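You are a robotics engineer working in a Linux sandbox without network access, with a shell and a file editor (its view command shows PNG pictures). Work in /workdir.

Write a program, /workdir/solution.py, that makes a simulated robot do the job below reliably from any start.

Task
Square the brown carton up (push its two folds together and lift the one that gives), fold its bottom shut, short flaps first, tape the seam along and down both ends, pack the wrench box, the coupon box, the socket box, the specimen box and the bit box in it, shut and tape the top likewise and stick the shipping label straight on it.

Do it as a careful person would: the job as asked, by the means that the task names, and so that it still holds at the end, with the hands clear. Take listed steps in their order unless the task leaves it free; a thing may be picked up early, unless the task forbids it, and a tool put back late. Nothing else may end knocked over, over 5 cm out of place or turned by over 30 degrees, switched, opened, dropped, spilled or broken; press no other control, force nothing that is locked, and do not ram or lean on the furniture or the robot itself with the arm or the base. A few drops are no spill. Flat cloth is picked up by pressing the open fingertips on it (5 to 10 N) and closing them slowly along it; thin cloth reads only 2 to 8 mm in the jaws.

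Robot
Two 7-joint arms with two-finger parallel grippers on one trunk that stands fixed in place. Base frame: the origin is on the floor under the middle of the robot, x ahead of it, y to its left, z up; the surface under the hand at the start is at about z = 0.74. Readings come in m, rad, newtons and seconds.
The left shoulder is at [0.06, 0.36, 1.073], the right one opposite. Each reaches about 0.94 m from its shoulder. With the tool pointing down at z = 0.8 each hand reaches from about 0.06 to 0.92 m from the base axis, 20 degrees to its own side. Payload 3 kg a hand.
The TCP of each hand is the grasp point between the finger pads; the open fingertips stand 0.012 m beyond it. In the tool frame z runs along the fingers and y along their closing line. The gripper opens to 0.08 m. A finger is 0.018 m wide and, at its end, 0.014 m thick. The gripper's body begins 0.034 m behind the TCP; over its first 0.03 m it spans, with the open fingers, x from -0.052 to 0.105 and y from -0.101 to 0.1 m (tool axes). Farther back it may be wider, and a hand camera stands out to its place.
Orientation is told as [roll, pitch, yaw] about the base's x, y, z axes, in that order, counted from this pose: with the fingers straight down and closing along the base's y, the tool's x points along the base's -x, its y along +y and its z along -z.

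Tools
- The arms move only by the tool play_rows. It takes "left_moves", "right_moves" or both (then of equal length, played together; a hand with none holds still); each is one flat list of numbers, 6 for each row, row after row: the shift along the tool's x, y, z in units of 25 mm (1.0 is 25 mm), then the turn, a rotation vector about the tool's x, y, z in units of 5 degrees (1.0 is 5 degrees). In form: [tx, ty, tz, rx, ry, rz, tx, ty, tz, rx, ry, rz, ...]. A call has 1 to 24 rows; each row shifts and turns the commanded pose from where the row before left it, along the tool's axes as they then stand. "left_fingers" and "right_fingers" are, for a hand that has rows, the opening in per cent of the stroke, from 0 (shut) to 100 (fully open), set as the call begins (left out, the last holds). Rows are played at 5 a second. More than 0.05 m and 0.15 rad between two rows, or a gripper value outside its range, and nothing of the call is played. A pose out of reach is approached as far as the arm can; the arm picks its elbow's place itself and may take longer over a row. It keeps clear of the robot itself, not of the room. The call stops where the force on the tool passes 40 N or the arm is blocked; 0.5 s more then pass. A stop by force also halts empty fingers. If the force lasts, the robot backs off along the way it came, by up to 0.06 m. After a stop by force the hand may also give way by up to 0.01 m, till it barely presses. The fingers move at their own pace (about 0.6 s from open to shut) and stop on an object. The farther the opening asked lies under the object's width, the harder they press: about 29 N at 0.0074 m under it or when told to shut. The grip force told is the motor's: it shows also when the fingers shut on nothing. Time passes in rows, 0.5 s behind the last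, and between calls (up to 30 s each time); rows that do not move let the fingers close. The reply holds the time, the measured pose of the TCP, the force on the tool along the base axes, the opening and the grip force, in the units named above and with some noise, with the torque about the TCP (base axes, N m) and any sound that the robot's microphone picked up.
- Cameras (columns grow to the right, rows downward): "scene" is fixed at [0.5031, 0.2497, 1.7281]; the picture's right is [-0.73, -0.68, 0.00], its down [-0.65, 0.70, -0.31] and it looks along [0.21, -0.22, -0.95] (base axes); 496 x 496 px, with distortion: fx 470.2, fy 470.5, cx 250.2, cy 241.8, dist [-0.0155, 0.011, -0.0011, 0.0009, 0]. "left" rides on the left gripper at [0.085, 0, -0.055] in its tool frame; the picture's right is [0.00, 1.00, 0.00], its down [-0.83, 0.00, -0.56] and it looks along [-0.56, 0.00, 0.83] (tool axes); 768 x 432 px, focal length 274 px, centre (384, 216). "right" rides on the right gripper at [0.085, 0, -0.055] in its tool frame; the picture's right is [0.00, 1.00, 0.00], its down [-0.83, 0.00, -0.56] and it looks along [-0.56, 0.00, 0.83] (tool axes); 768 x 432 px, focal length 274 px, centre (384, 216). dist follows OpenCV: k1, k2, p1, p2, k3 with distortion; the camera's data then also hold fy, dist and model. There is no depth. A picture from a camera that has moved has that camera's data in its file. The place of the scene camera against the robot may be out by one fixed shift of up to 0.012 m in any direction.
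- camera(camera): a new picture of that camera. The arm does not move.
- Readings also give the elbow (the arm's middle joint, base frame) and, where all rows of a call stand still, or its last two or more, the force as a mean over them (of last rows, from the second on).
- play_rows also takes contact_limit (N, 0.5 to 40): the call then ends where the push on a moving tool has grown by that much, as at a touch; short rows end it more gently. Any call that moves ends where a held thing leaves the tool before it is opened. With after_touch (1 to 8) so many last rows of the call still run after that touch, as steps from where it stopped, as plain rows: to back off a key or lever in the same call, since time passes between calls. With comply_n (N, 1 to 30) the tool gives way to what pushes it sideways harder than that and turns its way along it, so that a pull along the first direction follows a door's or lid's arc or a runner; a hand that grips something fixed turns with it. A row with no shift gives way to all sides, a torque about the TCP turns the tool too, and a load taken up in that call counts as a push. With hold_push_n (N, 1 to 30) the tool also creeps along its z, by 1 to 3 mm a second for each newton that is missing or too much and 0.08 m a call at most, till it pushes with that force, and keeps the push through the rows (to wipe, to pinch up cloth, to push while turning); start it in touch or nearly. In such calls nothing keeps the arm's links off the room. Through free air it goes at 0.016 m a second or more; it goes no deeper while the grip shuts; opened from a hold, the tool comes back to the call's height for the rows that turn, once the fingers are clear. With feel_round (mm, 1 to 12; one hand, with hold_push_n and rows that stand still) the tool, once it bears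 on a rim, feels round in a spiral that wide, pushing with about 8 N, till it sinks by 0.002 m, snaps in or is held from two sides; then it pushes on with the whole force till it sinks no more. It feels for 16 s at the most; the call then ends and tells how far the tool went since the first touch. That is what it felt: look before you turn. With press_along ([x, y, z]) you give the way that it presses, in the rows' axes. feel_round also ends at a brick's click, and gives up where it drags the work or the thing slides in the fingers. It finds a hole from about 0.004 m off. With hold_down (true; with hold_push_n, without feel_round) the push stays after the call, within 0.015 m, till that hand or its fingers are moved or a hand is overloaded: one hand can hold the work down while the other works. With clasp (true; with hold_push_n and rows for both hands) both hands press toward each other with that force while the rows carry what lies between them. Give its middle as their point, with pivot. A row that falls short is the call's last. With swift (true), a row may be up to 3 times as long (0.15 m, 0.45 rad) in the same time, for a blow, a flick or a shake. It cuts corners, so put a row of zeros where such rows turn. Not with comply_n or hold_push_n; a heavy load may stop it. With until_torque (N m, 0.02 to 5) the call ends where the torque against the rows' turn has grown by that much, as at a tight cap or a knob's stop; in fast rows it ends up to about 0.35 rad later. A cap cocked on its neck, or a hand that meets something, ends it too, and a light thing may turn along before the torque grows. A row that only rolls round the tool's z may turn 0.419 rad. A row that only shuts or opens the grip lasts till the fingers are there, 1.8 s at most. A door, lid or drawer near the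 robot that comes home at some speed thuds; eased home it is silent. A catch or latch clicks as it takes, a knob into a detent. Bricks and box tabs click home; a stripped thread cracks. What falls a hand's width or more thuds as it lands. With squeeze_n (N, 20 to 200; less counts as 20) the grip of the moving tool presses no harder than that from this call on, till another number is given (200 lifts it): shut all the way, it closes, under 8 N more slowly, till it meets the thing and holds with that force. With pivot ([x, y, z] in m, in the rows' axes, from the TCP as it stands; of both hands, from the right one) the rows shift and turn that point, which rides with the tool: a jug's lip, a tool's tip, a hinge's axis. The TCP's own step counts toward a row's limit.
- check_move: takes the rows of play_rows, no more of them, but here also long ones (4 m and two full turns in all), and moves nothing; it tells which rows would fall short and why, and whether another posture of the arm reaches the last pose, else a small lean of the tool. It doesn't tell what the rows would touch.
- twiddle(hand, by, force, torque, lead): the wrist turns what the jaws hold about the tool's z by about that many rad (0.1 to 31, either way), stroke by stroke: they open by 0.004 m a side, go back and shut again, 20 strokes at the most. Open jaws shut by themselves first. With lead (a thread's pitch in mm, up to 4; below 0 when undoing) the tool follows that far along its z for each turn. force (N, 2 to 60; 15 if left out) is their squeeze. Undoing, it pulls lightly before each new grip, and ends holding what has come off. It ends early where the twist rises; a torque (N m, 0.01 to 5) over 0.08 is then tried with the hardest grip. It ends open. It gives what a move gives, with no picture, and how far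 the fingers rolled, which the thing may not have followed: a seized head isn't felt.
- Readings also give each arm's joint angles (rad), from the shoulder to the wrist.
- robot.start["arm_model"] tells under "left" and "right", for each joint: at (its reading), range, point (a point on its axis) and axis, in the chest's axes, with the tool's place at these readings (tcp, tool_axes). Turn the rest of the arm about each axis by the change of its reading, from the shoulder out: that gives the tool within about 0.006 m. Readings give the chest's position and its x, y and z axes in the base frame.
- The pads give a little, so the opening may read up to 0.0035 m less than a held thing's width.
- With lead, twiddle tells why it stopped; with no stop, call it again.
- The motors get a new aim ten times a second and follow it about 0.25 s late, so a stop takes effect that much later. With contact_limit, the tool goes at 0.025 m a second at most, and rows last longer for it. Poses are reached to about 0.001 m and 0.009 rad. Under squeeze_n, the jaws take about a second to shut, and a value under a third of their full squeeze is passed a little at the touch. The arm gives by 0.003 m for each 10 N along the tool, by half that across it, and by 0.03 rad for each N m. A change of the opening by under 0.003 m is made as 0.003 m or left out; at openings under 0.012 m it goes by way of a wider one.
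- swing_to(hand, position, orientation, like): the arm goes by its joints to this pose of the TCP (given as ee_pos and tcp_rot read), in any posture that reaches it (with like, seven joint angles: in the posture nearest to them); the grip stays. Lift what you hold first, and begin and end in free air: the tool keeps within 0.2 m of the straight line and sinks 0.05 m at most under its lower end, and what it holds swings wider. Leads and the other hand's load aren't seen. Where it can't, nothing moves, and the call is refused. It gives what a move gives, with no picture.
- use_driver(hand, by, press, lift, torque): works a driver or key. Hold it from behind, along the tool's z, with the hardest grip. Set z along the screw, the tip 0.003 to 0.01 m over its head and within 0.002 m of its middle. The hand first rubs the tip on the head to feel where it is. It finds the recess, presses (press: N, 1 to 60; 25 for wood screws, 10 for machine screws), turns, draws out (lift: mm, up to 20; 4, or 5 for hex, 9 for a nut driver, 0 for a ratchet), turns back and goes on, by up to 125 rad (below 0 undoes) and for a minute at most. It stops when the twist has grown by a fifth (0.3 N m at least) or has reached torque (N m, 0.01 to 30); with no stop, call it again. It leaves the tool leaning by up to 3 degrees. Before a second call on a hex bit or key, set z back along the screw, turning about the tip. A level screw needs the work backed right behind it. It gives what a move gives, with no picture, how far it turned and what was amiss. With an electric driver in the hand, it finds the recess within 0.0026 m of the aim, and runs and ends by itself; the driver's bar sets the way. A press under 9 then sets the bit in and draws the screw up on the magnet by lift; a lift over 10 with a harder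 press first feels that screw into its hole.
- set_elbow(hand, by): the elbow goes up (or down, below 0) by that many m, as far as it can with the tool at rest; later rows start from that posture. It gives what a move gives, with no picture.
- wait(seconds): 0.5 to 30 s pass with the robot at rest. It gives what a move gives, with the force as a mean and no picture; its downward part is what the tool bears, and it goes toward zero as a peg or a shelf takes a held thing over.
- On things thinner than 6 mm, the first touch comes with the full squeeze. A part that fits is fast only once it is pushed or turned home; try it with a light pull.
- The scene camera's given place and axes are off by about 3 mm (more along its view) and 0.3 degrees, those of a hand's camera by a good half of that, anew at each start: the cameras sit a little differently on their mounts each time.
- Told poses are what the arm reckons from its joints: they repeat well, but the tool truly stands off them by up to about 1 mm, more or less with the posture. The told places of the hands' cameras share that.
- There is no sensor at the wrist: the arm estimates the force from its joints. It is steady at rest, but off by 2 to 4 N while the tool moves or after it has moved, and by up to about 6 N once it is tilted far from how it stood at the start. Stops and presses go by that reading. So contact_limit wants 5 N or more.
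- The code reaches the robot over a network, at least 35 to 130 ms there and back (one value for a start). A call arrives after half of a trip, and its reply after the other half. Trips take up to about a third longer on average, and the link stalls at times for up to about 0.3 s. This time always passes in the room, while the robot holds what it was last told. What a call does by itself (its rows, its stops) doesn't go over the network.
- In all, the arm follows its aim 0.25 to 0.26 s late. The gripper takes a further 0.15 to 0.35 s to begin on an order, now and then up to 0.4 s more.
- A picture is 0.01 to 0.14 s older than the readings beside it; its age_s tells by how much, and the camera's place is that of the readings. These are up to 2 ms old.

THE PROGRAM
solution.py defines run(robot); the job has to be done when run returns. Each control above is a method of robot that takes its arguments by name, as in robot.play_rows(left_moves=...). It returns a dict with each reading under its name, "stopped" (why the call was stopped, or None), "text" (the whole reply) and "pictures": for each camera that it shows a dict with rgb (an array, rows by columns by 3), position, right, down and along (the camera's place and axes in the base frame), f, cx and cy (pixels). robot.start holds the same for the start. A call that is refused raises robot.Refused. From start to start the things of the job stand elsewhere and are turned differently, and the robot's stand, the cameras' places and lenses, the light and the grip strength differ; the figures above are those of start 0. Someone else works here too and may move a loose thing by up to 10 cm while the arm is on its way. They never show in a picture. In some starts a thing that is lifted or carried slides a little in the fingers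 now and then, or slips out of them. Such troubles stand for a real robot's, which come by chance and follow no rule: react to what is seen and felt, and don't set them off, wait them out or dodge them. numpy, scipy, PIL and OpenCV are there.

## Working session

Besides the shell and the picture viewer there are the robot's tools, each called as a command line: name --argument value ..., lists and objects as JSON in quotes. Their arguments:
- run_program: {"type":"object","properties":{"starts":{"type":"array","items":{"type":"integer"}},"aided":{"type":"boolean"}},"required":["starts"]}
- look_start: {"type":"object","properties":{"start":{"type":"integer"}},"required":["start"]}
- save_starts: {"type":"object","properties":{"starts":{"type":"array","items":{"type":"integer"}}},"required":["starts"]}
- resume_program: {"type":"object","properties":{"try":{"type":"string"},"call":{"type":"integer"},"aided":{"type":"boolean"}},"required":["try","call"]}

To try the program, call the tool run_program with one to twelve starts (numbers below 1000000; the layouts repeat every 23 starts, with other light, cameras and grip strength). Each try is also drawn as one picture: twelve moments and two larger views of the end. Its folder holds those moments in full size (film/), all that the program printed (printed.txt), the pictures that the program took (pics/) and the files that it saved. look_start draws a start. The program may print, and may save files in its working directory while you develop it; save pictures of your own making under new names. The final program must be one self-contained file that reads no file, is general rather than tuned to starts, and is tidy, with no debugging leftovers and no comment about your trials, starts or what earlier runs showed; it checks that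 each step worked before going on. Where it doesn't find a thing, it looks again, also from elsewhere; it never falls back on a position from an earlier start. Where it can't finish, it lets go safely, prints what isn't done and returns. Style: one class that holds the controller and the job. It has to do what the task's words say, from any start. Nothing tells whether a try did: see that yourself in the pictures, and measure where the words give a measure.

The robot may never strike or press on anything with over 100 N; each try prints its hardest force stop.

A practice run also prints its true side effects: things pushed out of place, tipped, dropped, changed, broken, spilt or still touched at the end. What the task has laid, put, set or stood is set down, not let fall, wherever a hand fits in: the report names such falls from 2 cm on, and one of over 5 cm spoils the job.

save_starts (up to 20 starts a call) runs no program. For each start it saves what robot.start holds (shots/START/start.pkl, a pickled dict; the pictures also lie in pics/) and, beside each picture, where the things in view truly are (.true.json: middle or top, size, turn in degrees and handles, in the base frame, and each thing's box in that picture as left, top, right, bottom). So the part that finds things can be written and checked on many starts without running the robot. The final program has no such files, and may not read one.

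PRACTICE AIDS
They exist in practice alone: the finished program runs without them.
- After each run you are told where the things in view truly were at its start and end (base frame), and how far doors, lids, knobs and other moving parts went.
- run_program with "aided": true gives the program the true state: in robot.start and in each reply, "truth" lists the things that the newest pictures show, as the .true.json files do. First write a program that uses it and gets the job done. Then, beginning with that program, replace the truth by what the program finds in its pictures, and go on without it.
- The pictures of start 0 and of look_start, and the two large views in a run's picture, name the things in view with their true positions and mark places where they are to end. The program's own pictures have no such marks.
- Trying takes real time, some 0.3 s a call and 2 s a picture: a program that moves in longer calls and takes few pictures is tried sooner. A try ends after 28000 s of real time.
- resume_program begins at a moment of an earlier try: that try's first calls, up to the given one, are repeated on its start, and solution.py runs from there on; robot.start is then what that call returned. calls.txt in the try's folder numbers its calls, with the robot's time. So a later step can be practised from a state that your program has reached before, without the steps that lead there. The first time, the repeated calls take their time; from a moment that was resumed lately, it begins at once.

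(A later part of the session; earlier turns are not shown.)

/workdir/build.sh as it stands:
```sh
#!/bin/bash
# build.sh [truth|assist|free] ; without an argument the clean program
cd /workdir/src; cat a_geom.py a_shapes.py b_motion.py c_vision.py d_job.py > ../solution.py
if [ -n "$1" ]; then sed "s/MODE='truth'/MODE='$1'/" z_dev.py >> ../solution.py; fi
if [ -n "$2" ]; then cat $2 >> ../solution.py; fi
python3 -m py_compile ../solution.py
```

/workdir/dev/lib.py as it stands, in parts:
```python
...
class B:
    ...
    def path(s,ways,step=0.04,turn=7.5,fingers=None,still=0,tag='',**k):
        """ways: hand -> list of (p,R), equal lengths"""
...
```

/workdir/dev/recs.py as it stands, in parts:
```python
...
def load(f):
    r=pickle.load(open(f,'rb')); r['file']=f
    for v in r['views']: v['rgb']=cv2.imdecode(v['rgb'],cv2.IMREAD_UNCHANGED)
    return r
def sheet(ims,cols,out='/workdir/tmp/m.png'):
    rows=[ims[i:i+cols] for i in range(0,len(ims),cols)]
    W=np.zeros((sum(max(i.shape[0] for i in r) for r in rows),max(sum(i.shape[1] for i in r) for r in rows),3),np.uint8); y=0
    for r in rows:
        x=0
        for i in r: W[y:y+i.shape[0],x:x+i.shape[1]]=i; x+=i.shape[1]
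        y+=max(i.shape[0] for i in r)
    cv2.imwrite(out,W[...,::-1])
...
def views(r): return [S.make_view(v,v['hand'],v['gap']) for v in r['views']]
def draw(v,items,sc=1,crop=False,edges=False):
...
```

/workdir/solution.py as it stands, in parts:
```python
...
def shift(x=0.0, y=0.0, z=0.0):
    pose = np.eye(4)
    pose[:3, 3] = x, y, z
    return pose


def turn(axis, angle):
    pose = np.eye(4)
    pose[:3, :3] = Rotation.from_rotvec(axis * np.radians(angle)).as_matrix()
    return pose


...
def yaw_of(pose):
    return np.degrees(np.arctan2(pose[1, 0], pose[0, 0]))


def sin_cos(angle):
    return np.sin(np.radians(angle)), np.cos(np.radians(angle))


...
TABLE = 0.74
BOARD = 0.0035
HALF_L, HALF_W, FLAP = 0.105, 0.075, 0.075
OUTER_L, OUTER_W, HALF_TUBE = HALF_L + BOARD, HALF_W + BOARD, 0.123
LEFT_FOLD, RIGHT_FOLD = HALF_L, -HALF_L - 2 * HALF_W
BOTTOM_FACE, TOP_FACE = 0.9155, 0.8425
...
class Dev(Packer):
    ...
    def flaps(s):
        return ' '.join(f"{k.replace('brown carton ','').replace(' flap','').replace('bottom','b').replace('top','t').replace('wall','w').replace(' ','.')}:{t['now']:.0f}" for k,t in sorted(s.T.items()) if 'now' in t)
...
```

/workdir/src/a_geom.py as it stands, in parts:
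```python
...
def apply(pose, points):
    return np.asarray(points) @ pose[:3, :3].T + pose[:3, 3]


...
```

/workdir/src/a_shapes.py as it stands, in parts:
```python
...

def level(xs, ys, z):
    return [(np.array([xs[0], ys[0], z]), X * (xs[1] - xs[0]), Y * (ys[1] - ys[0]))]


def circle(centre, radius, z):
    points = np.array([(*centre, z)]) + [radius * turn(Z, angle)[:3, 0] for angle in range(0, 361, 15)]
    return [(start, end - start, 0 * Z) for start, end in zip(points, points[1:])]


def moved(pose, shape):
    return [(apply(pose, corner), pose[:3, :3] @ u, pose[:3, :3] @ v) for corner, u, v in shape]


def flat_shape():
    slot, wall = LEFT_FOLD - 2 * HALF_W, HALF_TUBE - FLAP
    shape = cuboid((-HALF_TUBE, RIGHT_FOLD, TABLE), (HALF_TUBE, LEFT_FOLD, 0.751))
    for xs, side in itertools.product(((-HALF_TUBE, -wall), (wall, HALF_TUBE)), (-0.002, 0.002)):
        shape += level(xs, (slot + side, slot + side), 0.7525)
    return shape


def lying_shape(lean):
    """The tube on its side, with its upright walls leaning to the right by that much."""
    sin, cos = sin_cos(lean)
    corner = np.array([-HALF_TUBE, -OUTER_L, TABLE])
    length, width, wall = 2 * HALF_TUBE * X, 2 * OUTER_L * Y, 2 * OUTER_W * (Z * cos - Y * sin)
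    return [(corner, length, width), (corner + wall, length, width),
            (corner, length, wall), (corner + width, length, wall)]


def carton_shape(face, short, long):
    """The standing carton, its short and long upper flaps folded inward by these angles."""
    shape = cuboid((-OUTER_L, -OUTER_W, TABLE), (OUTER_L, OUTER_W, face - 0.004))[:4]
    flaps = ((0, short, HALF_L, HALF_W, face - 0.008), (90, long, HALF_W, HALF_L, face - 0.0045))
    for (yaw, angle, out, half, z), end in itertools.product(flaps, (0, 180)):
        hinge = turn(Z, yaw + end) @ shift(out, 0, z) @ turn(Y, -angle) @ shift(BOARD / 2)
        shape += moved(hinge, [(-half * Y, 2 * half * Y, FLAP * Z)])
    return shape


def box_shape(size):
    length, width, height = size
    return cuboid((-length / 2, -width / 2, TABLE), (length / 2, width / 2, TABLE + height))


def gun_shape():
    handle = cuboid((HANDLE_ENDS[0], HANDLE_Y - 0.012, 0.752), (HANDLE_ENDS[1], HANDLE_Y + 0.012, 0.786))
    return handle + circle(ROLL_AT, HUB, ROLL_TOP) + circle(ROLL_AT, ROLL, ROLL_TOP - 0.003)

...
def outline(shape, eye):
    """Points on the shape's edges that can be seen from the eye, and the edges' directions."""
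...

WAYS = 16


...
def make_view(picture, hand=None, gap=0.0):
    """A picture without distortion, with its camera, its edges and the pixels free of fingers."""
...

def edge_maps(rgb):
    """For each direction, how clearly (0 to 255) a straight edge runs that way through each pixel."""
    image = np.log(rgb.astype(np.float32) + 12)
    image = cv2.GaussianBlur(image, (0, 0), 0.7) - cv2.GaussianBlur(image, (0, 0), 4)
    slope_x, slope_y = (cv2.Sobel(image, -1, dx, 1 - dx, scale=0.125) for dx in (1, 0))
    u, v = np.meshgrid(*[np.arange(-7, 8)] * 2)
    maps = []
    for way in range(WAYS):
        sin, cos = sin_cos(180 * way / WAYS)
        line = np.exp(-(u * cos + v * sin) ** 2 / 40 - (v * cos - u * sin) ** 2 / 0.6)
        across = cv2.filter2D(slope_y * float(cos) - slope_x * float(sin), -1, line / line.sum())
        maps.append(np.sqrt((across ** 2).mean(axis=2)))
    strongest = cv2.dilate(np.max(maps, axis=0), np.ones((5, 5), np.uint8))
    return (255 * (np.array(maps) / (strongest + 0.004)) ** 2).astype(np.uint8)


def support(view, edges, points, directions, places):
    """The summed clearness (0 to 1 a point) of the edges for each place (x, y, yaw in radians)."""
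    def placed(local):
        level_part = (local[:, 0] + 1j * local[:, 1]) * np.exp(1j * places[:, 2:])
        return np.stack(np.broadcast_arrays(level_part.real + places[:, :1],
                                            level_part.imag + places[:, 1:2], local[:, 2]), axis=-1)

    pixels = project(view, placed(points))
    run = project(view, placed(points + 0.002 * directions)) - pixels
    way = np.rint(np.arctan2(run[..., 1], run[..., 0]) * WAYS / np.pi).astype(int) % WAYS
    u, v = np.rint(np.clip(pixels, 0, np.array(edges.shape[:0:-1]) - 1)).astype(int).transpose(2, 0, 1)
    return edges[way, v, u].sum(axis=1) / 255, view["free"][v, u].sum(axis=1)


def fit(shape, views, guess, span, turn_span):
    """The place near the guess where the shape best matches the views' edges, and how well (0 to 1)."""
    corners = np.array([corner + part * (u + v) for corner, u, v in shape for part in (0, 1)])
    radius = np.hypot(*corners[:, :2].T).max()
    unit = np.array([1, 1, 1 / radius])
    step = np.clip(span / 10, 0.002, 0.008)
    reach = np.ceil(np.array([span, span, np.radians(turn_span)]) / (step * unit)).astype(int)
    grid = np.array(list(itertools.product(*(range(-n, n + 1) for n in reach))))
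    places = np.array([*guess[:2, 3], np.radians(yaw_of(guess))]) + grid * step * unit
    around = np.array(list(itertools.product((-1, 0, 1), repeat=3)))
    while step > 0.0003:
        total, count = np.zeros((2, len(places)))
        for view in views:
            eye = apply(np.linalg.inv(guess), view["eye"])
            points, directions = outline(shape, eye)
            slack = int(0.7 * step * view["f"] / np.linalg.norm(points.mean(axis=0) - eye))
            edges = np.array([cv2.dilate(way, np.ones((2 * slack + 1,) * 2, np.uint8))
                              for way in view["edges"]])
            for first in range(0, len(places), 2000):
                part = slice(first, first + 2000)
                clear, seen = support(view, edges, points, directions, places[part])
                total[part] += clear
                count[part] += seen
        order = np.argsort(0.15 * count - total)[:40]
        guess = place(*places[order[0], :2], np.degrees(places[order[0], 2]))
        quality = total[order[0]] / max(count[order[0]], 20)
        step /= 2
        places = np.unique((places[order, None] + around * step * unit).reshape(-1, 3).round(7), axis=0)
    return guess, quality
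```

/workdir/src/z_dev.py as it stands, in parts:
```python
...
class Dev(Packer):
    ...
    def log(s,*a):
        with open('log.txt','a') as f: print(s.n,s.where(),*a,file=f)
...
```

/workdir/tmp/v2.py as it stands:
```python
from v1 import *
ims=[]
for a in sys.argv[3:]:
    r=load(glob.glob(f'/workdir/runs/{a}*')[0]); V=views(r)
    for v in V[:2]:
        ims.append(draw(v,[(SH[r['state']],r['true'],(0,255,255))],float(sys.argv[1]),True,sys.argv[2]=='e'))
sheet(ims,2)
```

View /workdir/tmp/m.png

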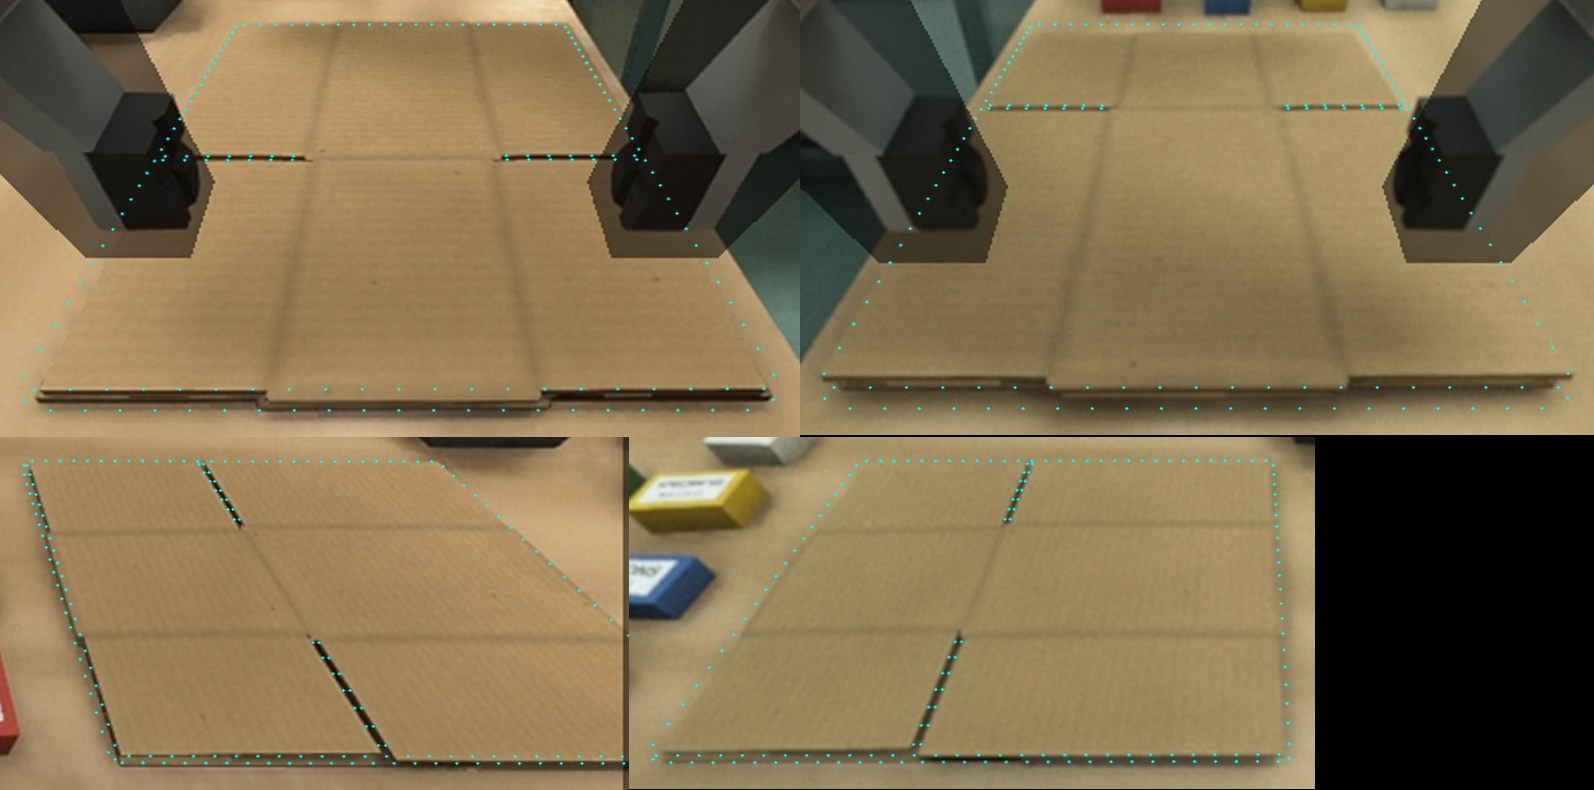

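```bash
cd /workdir/tmp; sed -i 's/sheet(ims,2)/sheet(ims,int(os.environ.get("C",2)))/; s/^ims=\[\]/import os; ims=[]/' v2.py; C=4 python3 v2.py 1.8 i 047_start9/rec_00{7,8,9} 047_start9/rec_01{0,1,4,5,6}
```

```text
(no output)
```

View /workdir/tmp/m.png

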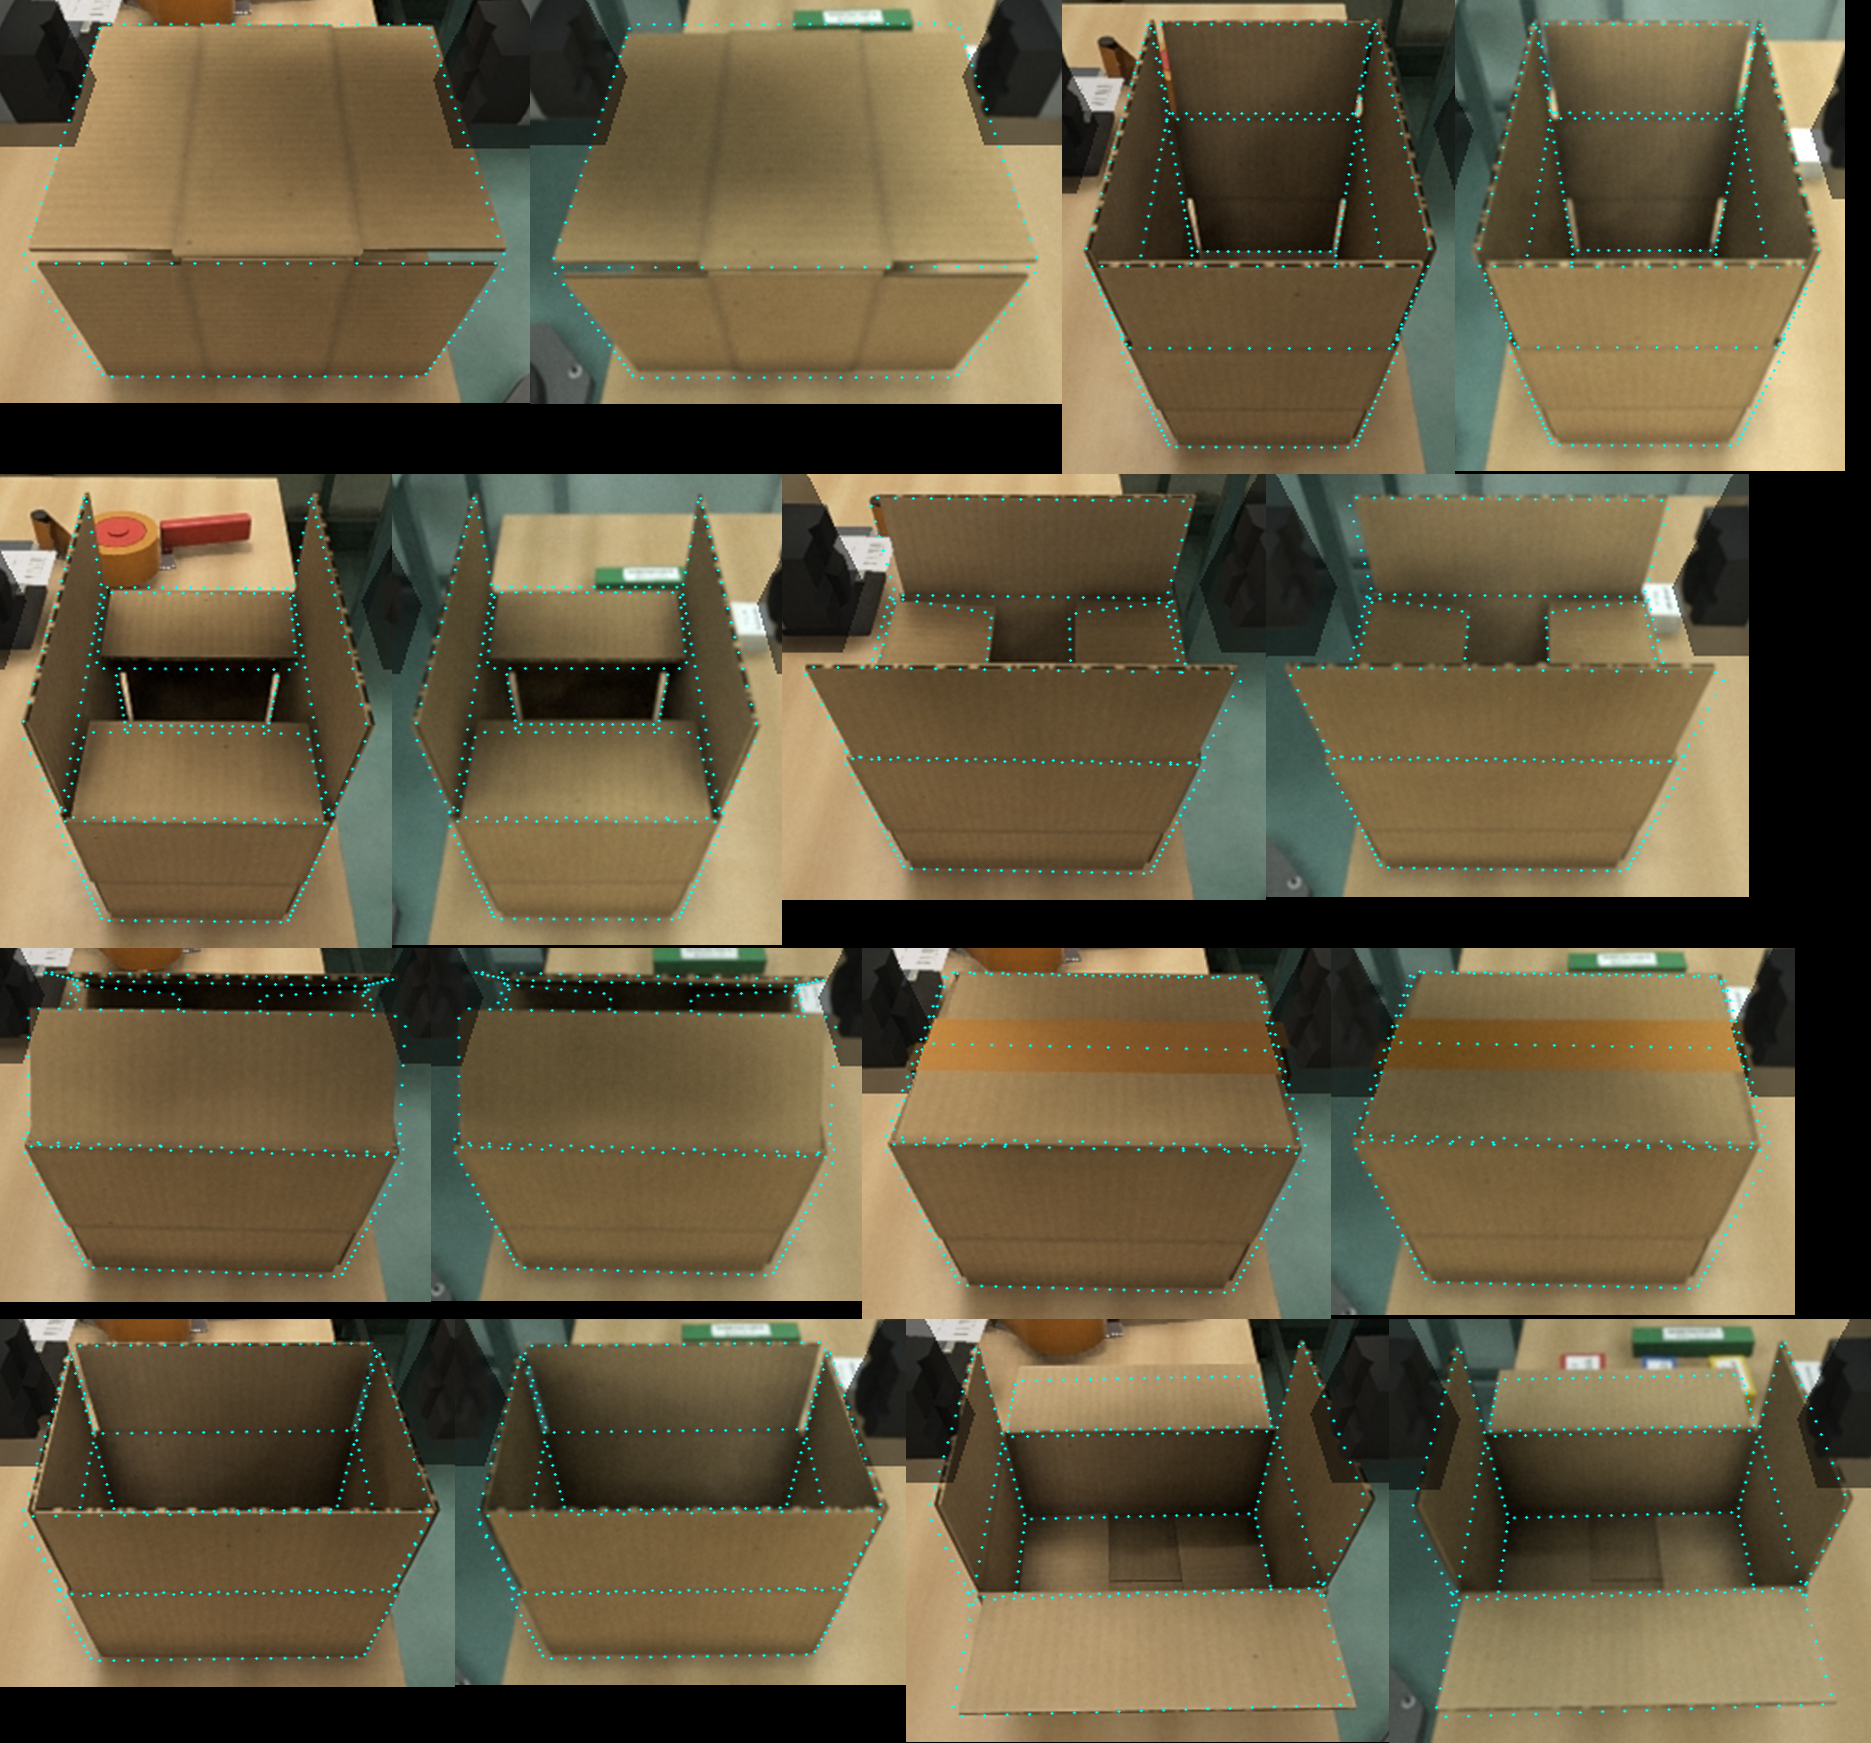

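```bash
cd /workdir; python3 - <<'E'
s=open('src/a_shapes.py').read()
a=s.index('def flat_shape'); b=s.index('def box_shape')
s=s[:a]+'''def flat_shape():
    """The outline of the flat carton's upper layer, with the slots between its flaps."""
    shape = []
    for low, high, wall in (((0, LEFT_FOLD - 2 * HALF_W, 0.7525), (0, LEFT_FOLD, 0.747), 0.0445),
                            ((0, RIGHT_FOLD, 0.7525), (0, LEFT_FOLD - 2 * HALF_W, 0.7525), 0.048)):
        low, high = np.add(low, SLOT * Y), np.subtract(high, SLOT * Y)
        for out in (X, -X):
            shape += [line(end + wall * out, end + (wall + FLAP) * out) for end in (low, high)]
            shape.append(line(low + (wall + FLAP) * out, high + (wall + FLAP) * out))
    return shape


def lying_shape(lean):
    """The tube on its side, with its upright walls leaning to the right by that much."""
    sin, cos = sin_cos(lean)
    corner = np.array([0, -HALF_L - G, TABLE])
    width, wall = 2 * (HALF_L + G) * Y, 2 * (HALF_W + G) * (Z * cos - Y * sin)
    return [(start - half * X, 2 * half * X, side) for start, side, half in (
        (corner, width, HALF_TUBE), (corner + wall, width, HALF_TUBE),
        (corner, wall, HALF_TUBE - BOARD), (corner + width, wall, HALF_TUBE - BOARD))]


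def carton_shape(face, short, long):
    """The standing carton, its short and long upper flaps folded inward by these angles."""
    shape = []
    for (yaw, angle, out, half, z), end in itertools.product(
            ((0, short, HALF_L, HALF_W, face - 0.008), (90, long, HALF_W, HALF_L, face - 0.0045)), (0, 180)):
        side = turn(Z, yaw + end) @ shift(out)
        shape += moved(side, [(np.array([G, -half - G2, TABLE]), 2 * (half + G2) * Y, (z - TABLE) * Z)])
        shape += moved(side @ shift(z=z) @ turn(Y, -angle),
                       [(np.array([G3, SLOT - half, 0]), 2 * (half - SLOT) * Y, FLAP * Z)])
    return shape


'''+s[b:]
s=s.replace('''def level(xs''','''def line(start, end):
    return start, end - start, np.zeros(3)


def level(xs''').replace('return [(start, end - start, 0 * Z) for start, end in zip(points, points[1:])]','return [line(*ends) for ends in zip(points, points[1:])]')
s=s.replace('WAYS = 16','WAYS = 16\nG, G2, G3, SLOT, BL, C = 0.00175, 0.0, 0.001, 0.003, 1.0, 0.004')
s=s.replace('''    return (255 * (np.array(maps) / (strongest + 0.004)) ** 2).astype(np.uint8)''','''    return np.array([cv2.GaussianBlur(255 * (way / (strongest + C)) ** 2, (0, 0), BL) for way in maps], np.uint8)''')
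open('src/a_shapes.py','w').write(s)
E
./build.sh truth
cat > tmp/v3.py <<'E'
import sys; sys.path.insert(0,'/workdir/dev')
from recs import *
import solution as S
from solution import *
def shapes(): return {'flat':flat_shape(),'lying':lying_shape(0),'standing':moved(turn(Z,90),carton_shape(BOTTOM_FACE,0,0)),'short flaps folded':moved(turn(Z,90),carton_shape(BOTTOM_FACE,92,0)),
'lengthwise':carton_shape(BOTTOM_FACE,92,0),'long flaps folded':carton_shape(BOTTOM_FACE,92,52),('held',BOTTOM_FACE):carton_shape(BOTTOM_FACE,90,90),('held',TOP_FACE):carton_shape(TOP_FACE,90,90),
'bottom taped':carton_shape(BOTTOM_FACE,90,90),'upright':carton_shape(TOP_FACE,0,0),'splayed':carton_shape(TOP_FACE,0,-86),'top taped':carton_shape(TOP_FACE,90,90)}
R=[load(f) for f in sorted(glob.glob('/workdir/runs/04[578]*/rec_*carton*'))]
R=[r for r in R if r['true'] is not None]
def ev(verbose=False):
    SH=shapes(); E=[]
    for r in R:
        p,q=fit(SH[r['state']],r['V'],r['true'],0.012,3); t=r['true']; E.append([q,*((p-t)[:2,3]*1e3),yaw_of(p)-yaw_of(t),r['state']=='flat'])
        if verbose: print(r['file'][14:-11],r['state'],np.round(E[-1][:4],2))
    E=np.array(E); return ' | '.join(f'q {e[:,0].mean():.3f} rms {np.sqrt((e[:,1:4]**2).mean(0)).round(2)}' for e in (E[E[:,4]>0],E[E[:,4]==0]))
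if __name__=='__main__':
  for bl,c in((1,0.004),(2,0.004),(1.5,0.01)):
    S.BL=bl;S.C=c
    for r in R: r['V']=views(r)[:2]
    print(bl,c,ev(),flush=True)
  for k,vals in dict(G=(0,0.003),G2=(-0.002,0.002),G3=(0,0.002),SLOT=(0.002,0.004)).items():
    o=getattr(S,k)
    for v in vals: setattr(S,k,v); print(k,v,ev(),flush=True)
    setattr(S,k,o)
E
time python3 tmp/v3.py
```

```text
1 0.004 q 0.325 rms [1.4  0.89 0.47] | q 0.240 rms [3.6  6.33 1.12]
2 0.004 q 0.259 rms [1.95 0.81 0.5 ] | q 0.217 rms [5.18 5.95 1.33]
1.5 0.01 q 0.236 rms [2.15 0.73 0.44] | q 0.183 rms [5.1  5.91 1.24]
G 0 q 0.236 rms [2.15 0.73 0.44] | q 0.180 rms [5.68 6.62 1.45]
G 0.003 q 0.236 rms [2.15 0.73 0.44] | q 0.179 rms [5.44 5.9  1.29]
G2 -0.002 q 0.236 rms [2.15 0.73 0.44] | q 0.182 rms [4.62 6.26 1.09]
G2 0.002 q 0.236 rms [2.15 0.73 0.44] | q 0.180 rms [5.33 6.07 1.26]
G3 0 q 0.236 rms [2.15 0.73 0.44] | q 0.179 rms [5.46 6.16 1.35]
G3 0.002 q 0.236 rms [2.15 0.73 0.44] | q 0.183 rms [5.17 5.94 1.28]
SLOT 0.002 q 0.238 rms [2.09 0.55 0.46] | q 0.184 rms [4.63 6.4  1.25]
SLOT 0.004 q 0.222 rms [2.17 1.18 0.46] | q 0.181 rms [5.09 6.35 1.32]
real	5m34.941s
user	5m24.700s
sys	0m8.084s
```

```bash
cd /workdir/tmp; cat > v2.py <<'E'
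import sys,os; sys.path.insert(0,'/workdir/dev')
from recs import *
import solution as S
from solution import *
src=open('/workdir/tmp/v3.py').read(); exec(src[src.index('def shapes'):src.index('R=[load')]); SH=shapes()
ims=[]
for a in sys.argv[3:]:
    r=load(glob.glob(f'/workdir/runs/{a}*')[0]); V=views(r)
    p,q=fit(SH[r['state']],V[:2],r['true'],0.012,3); print(q,(p-r['true'])[:2,3]*1e3,yaw_of(p)-yaw_of(r['true']))
    for v in V[:2]:
        ims.append(draw(v,[(SH[r['state']],p,(255,0,0))],float(sys.argv[1]),True,sys.argv[2]=='e'))
sheet(ims,int(os.environ.get("C",2)))
E
C=4 python3 v2.py 1.8 e 047_start9/rec_00{7,8} 047_start9/rec_01{0,4}
```

```text
0.32660738714090287 [ 1.5 -2.5] 0.0
0.3272578285045361 [-0.99995695 -1.00003259] -0.6587626809081293
0.3040787307289328 [-0.49999158  2.49996126] -0.6587583066565367
0.2855293364946746 [0.49997473 2.49998262] -1.097932257827267
```

View /workdir/tmp/m.png

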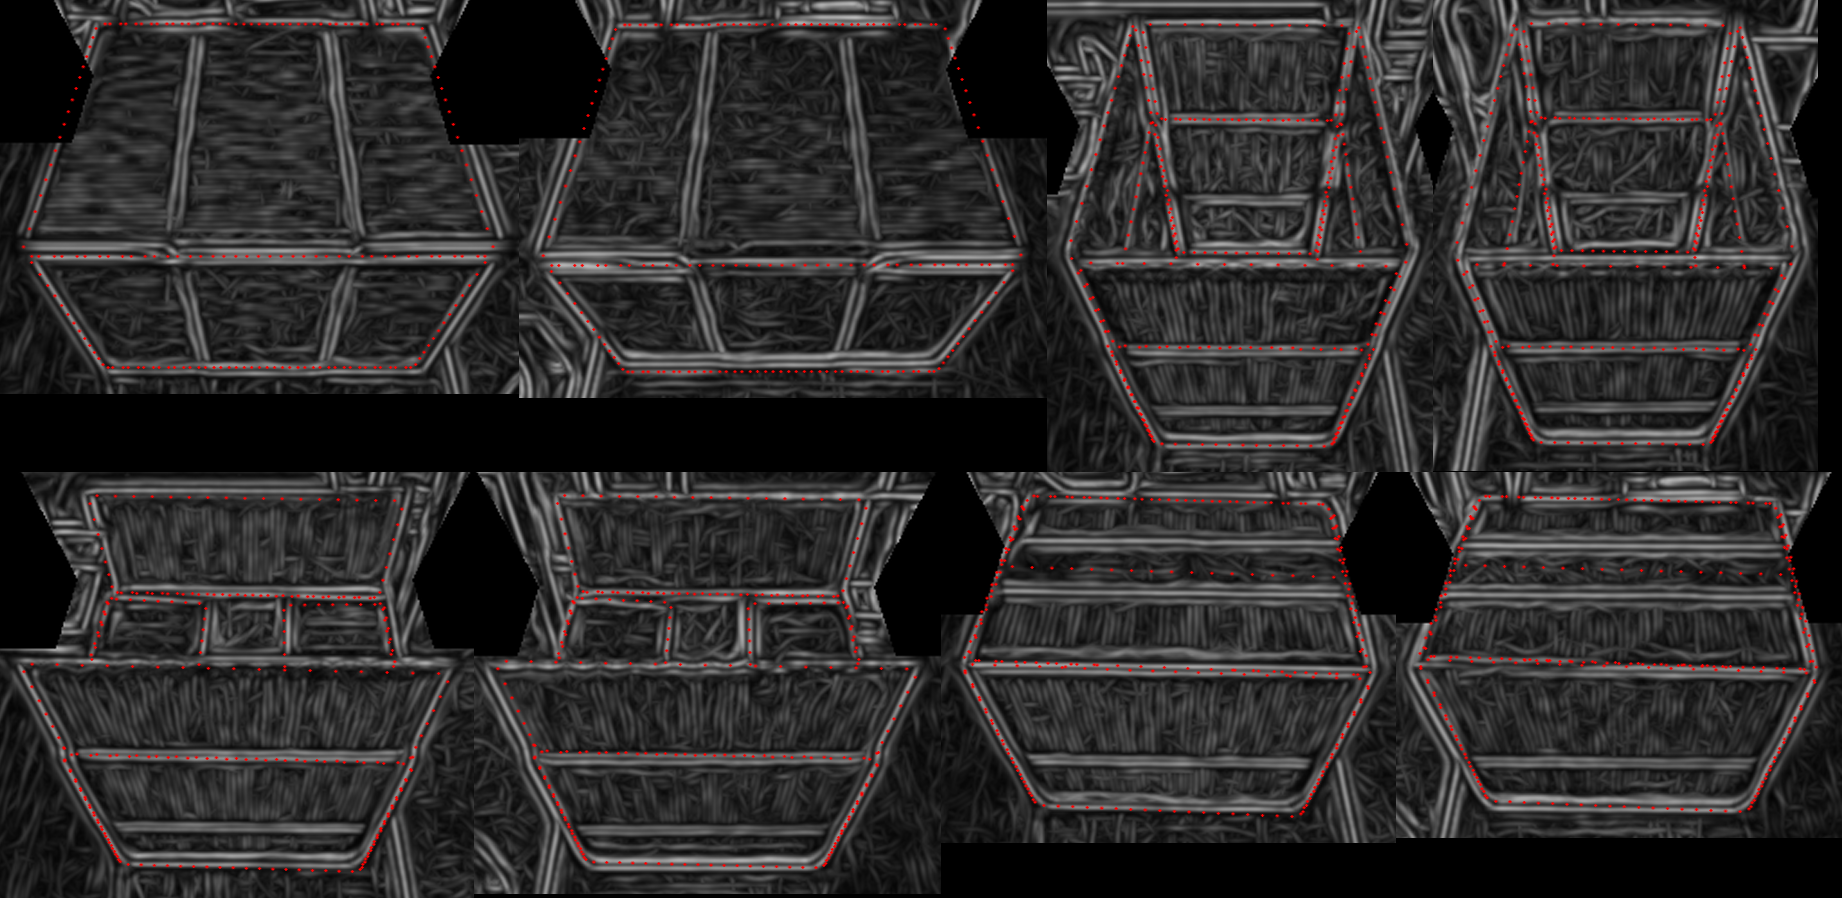

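```bash
cd /workdir; python3 - <<'E'
s=open('src/a_shapes.py').read()
a=s.index('def edge_maps'); b=s.index('def support')
s=s[:a]+'''def edge_maps(rgb):
    """For each direction, how clearly (0 to 255) a straight edge runs that way through each pixel."""
    image = np.log(rgb.astype(np.float32) + 12)
    slope_x, slope_y = (cv2.Sobel(image, -1, dx, 1 - dx, scale=0.125) for dx in (1, 0))
    u, v = np.meshgrid(*[np.arange(-7, 8)] * 2)
    maps = []
    for way in range(WAYS):
        sin, cos = sin_cos(180 * way / WAYS)
        stroke = np.exp(-(u * cos + v * sin) ** 2 / 40 - (v * cos - u * sin) ** 2 / 1.2)
        across = cv2.filter2D(slope_y * float(cos) - slope_x * float(sin), -1, stroke / stroke.sum())
        strength = np.sqrt(cv2.transform(across ** 2, np.full((1, 3), 1 / 3)))
        maps.append(np.maximum(strength - K * cv2.GaussianBlur(strength, (0, 0), 4), 0))
    strongest = cv2.dilate(np.max(maps, axis=0), np.ones((D, D), np.uint8))
    return np.array([cv2.GaussianBlur(255 * (way / (strongest + C)), (0, 0), BL) for way in maps], np.uint8)


'''+s[b:]
s=s.replace('G, G2, G3, SLOT, BL, C = 0.00175, 0.0, 0.001, 0.003, 1.0, 0.004','G, G2, G3, SLOT, BL, C, K, D = 0.00175, 0.0, 0.001, 0.0025, 0.7, 0.004, 1, 7')
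s=s.replace('''    while step > 0.0003:
        total, count = np.zeros((2, len(places)))
        for view in views:
            eye = apply(np.linalg.inv(guess), view["eye"])
            points, directions = outline(shape, eye)
''','''    eyes = [apply(np.linalg.inv(guess), view["eye"]) for view in views]
    outlines = [outline(shape, eye) for eye in eyes]
    while step > 0.0003:
        total, count = np.zeros((2, len(places)))
        for view, eye, (points, directions) in zip(views, eyes, outlines):
''')
open('src/a_shapes.py','w').write(s)
E
./build.sh truth; cd tmp; C=4 python3 v2.py 1.8 e 047_start9/rec_00{7,8} 047_start9/rec_01{0,4}
```

```text
0.2844867358708189 [-2.5  1.5] -0.17589804310516266
0.32224138922431145 [-0.49995695 -1.50003259] -0.6587626809081293
0.31086739780658024 [-1.99999158  0.49996126] -1.317516531608201
0.27027481557925315 [0.49997473 1.49998262] -0.6587601078594914
```

View /workdir/tmp/m.png

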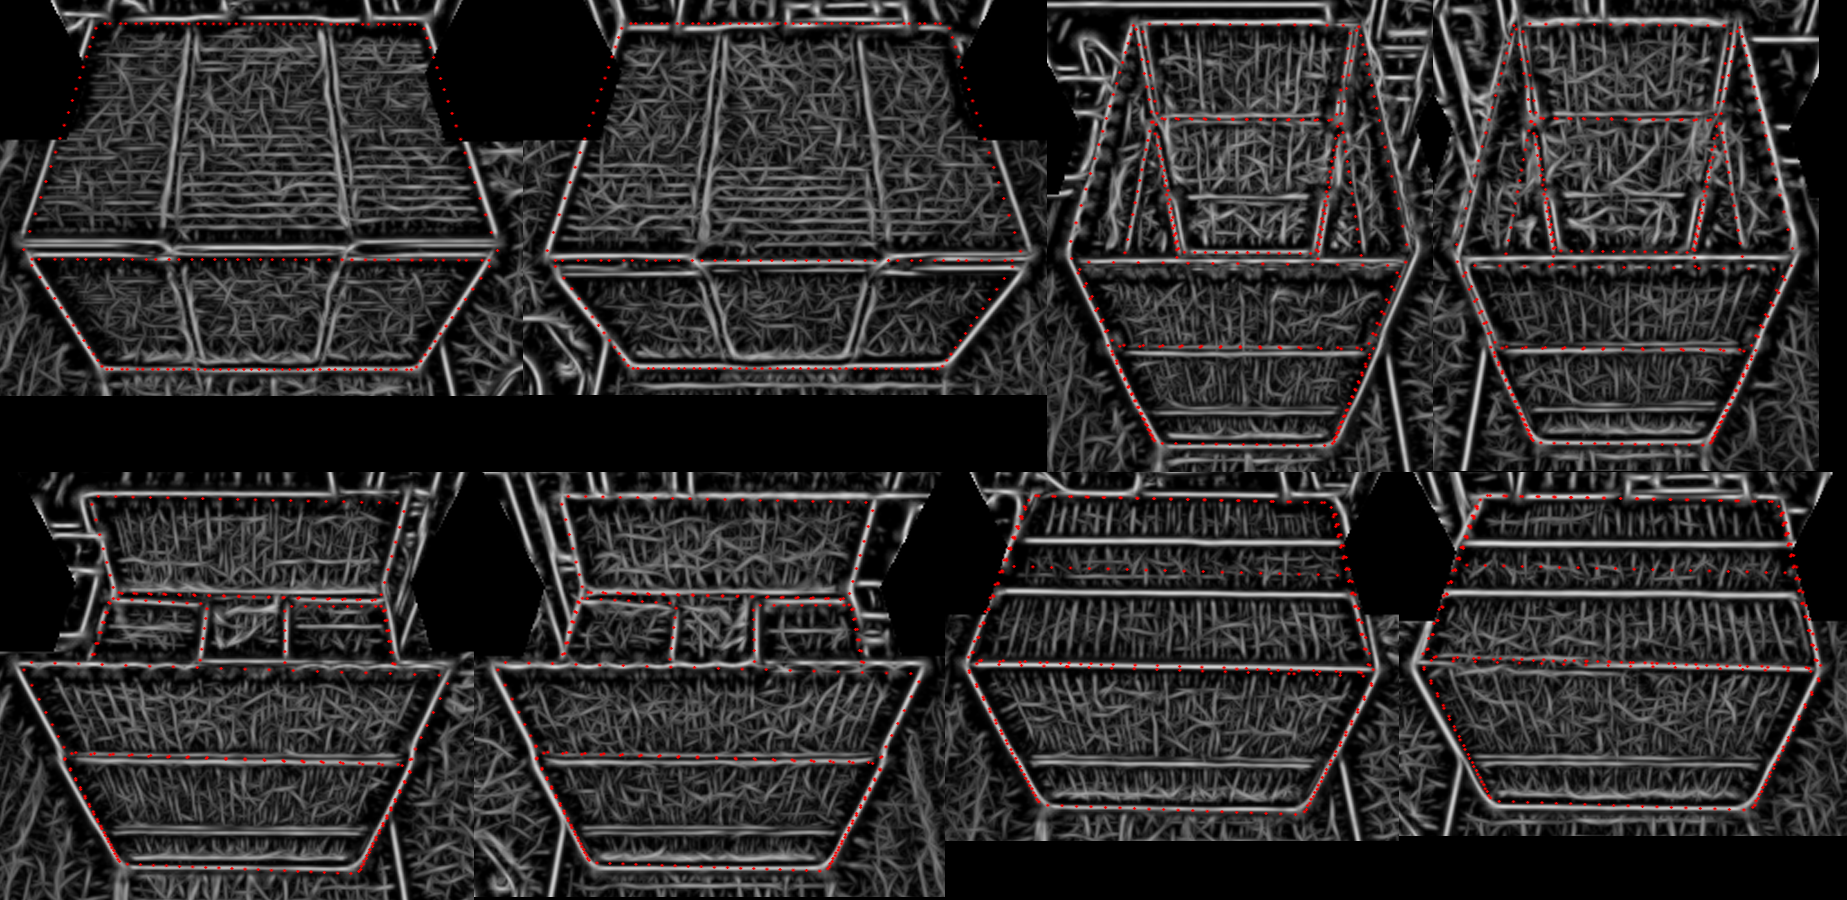

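```bash
cd /workdir; python3 - <<'E'
s=open('src/a_shapes.py').read()
s=s.replace('''    strongest = cv2.dilate(np.max(maps, axis=0), np.ones((D, D), np.uint8))
    return np.array([cv2.GaussianBlur(255 * (way / (strongest + C)), (0, 0), BL) for way in maps], np.uint8)''','''    maps = np.maximum(np.array(maps) - N * np.median(np.max(maps, axis=0)), 0)
    strongest = cv2.dilate(maps.max(axis=0), np.ones((D, D), np.uint8))
    return np.array([cv2.GaussianBlur(way, (0, 0), BL) for way in 255 * maps / (strongest + C)], np.uint8)''')
s=s.replace('K, D = 0.00175, 0.0, 0.001, 0.0025, 0.7, 0.004, 1, 7','K, D, N = 0.00175, 0.0, 0.001, 0.0025, 1.2, 0.004, 1, 7, 1')
open('src/a_shapes.py','w').write(s)
s=open('tmp/v3.py').read()
s=s[:s.index("if __name__")]+'''if __name__=='__main__':
  cv2.setNumThreads(1)
  for cfg in sys.argv[1:]:
    d=eval(f'dict({cfg})'); old={k:getattr(S,k) for k in d}
    for k,v in d.items(): setattr(S,k,v)
    key=(S.BL,S.C,S.K,S.D,S.N)
    for r in R:
        if r.get('key')!=key: r['V']=[S.make_view(v,v['hand'],v['gap']) for v in r['views'][:2]]; r['key']=key
    print(cfg,ev(),flush=True)
    for k,v in old.items(): setattr(S,k,v)
'''
s=s.replace("04[578]*","04[78]*")
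open('tmp/v3.py','w').write(s)
E
./build.sh truth; export OMP_NUM_THREADS=1; (python3 tmp/v3.py "" G=0.003 G2=0.002 G3=0 G3=0.002 SLOT=0.002 SLOT=0.0035 &  python3 tmp/v3.py BL=2 BL=0.7 C=0.01; wait)
```

```text
 q 0.300 rms [1.41 1.04 0.4 ] | q 0.259 rms [2.07 1.9  0.91]
BL=2 q 0.237 rms [1.67 0.91 0.42] | q 0.221 rms [1.51 1.49 0.6 ]
G=0.003 q 0.300 rms [1.41 1.04 0.4 ] | q 0.259 rms [1.97 1.77 0.84]
G2=0.002 q 0.300 rms [1.41 1.04 0.4 ] | q 0.261 rms [2.21 2.09 0.81]
G3=0 q 0.300 rms [1.41 1.04 0.4 ] | q 0.251 rms [2.1  1.53 0.95]
G3=0.002 q 0.300 rms [1.41 1.04 0.4 ] | q 0.264 rms [1.78 2.23 0.82]
SLOT=0.002 q 0.294 rms [1.7  1.1  0.34] | q 0.260 rms [2.19 1.82 0.97]
SLOT=0.0035 q 0.293 rms [1.65 0.97 0.44] | q 0.256 rms [1.83 2.   0.75]
BL=0.7 q 0.363 rms [1.39 1.07 0.36] | q 0.289 rms [2.32 2.19 0.91]
C=0.01 q 0.272 rms [1.44 1.03 0.37] | q 0.237 rms [1.98 1.93 0.94]
```

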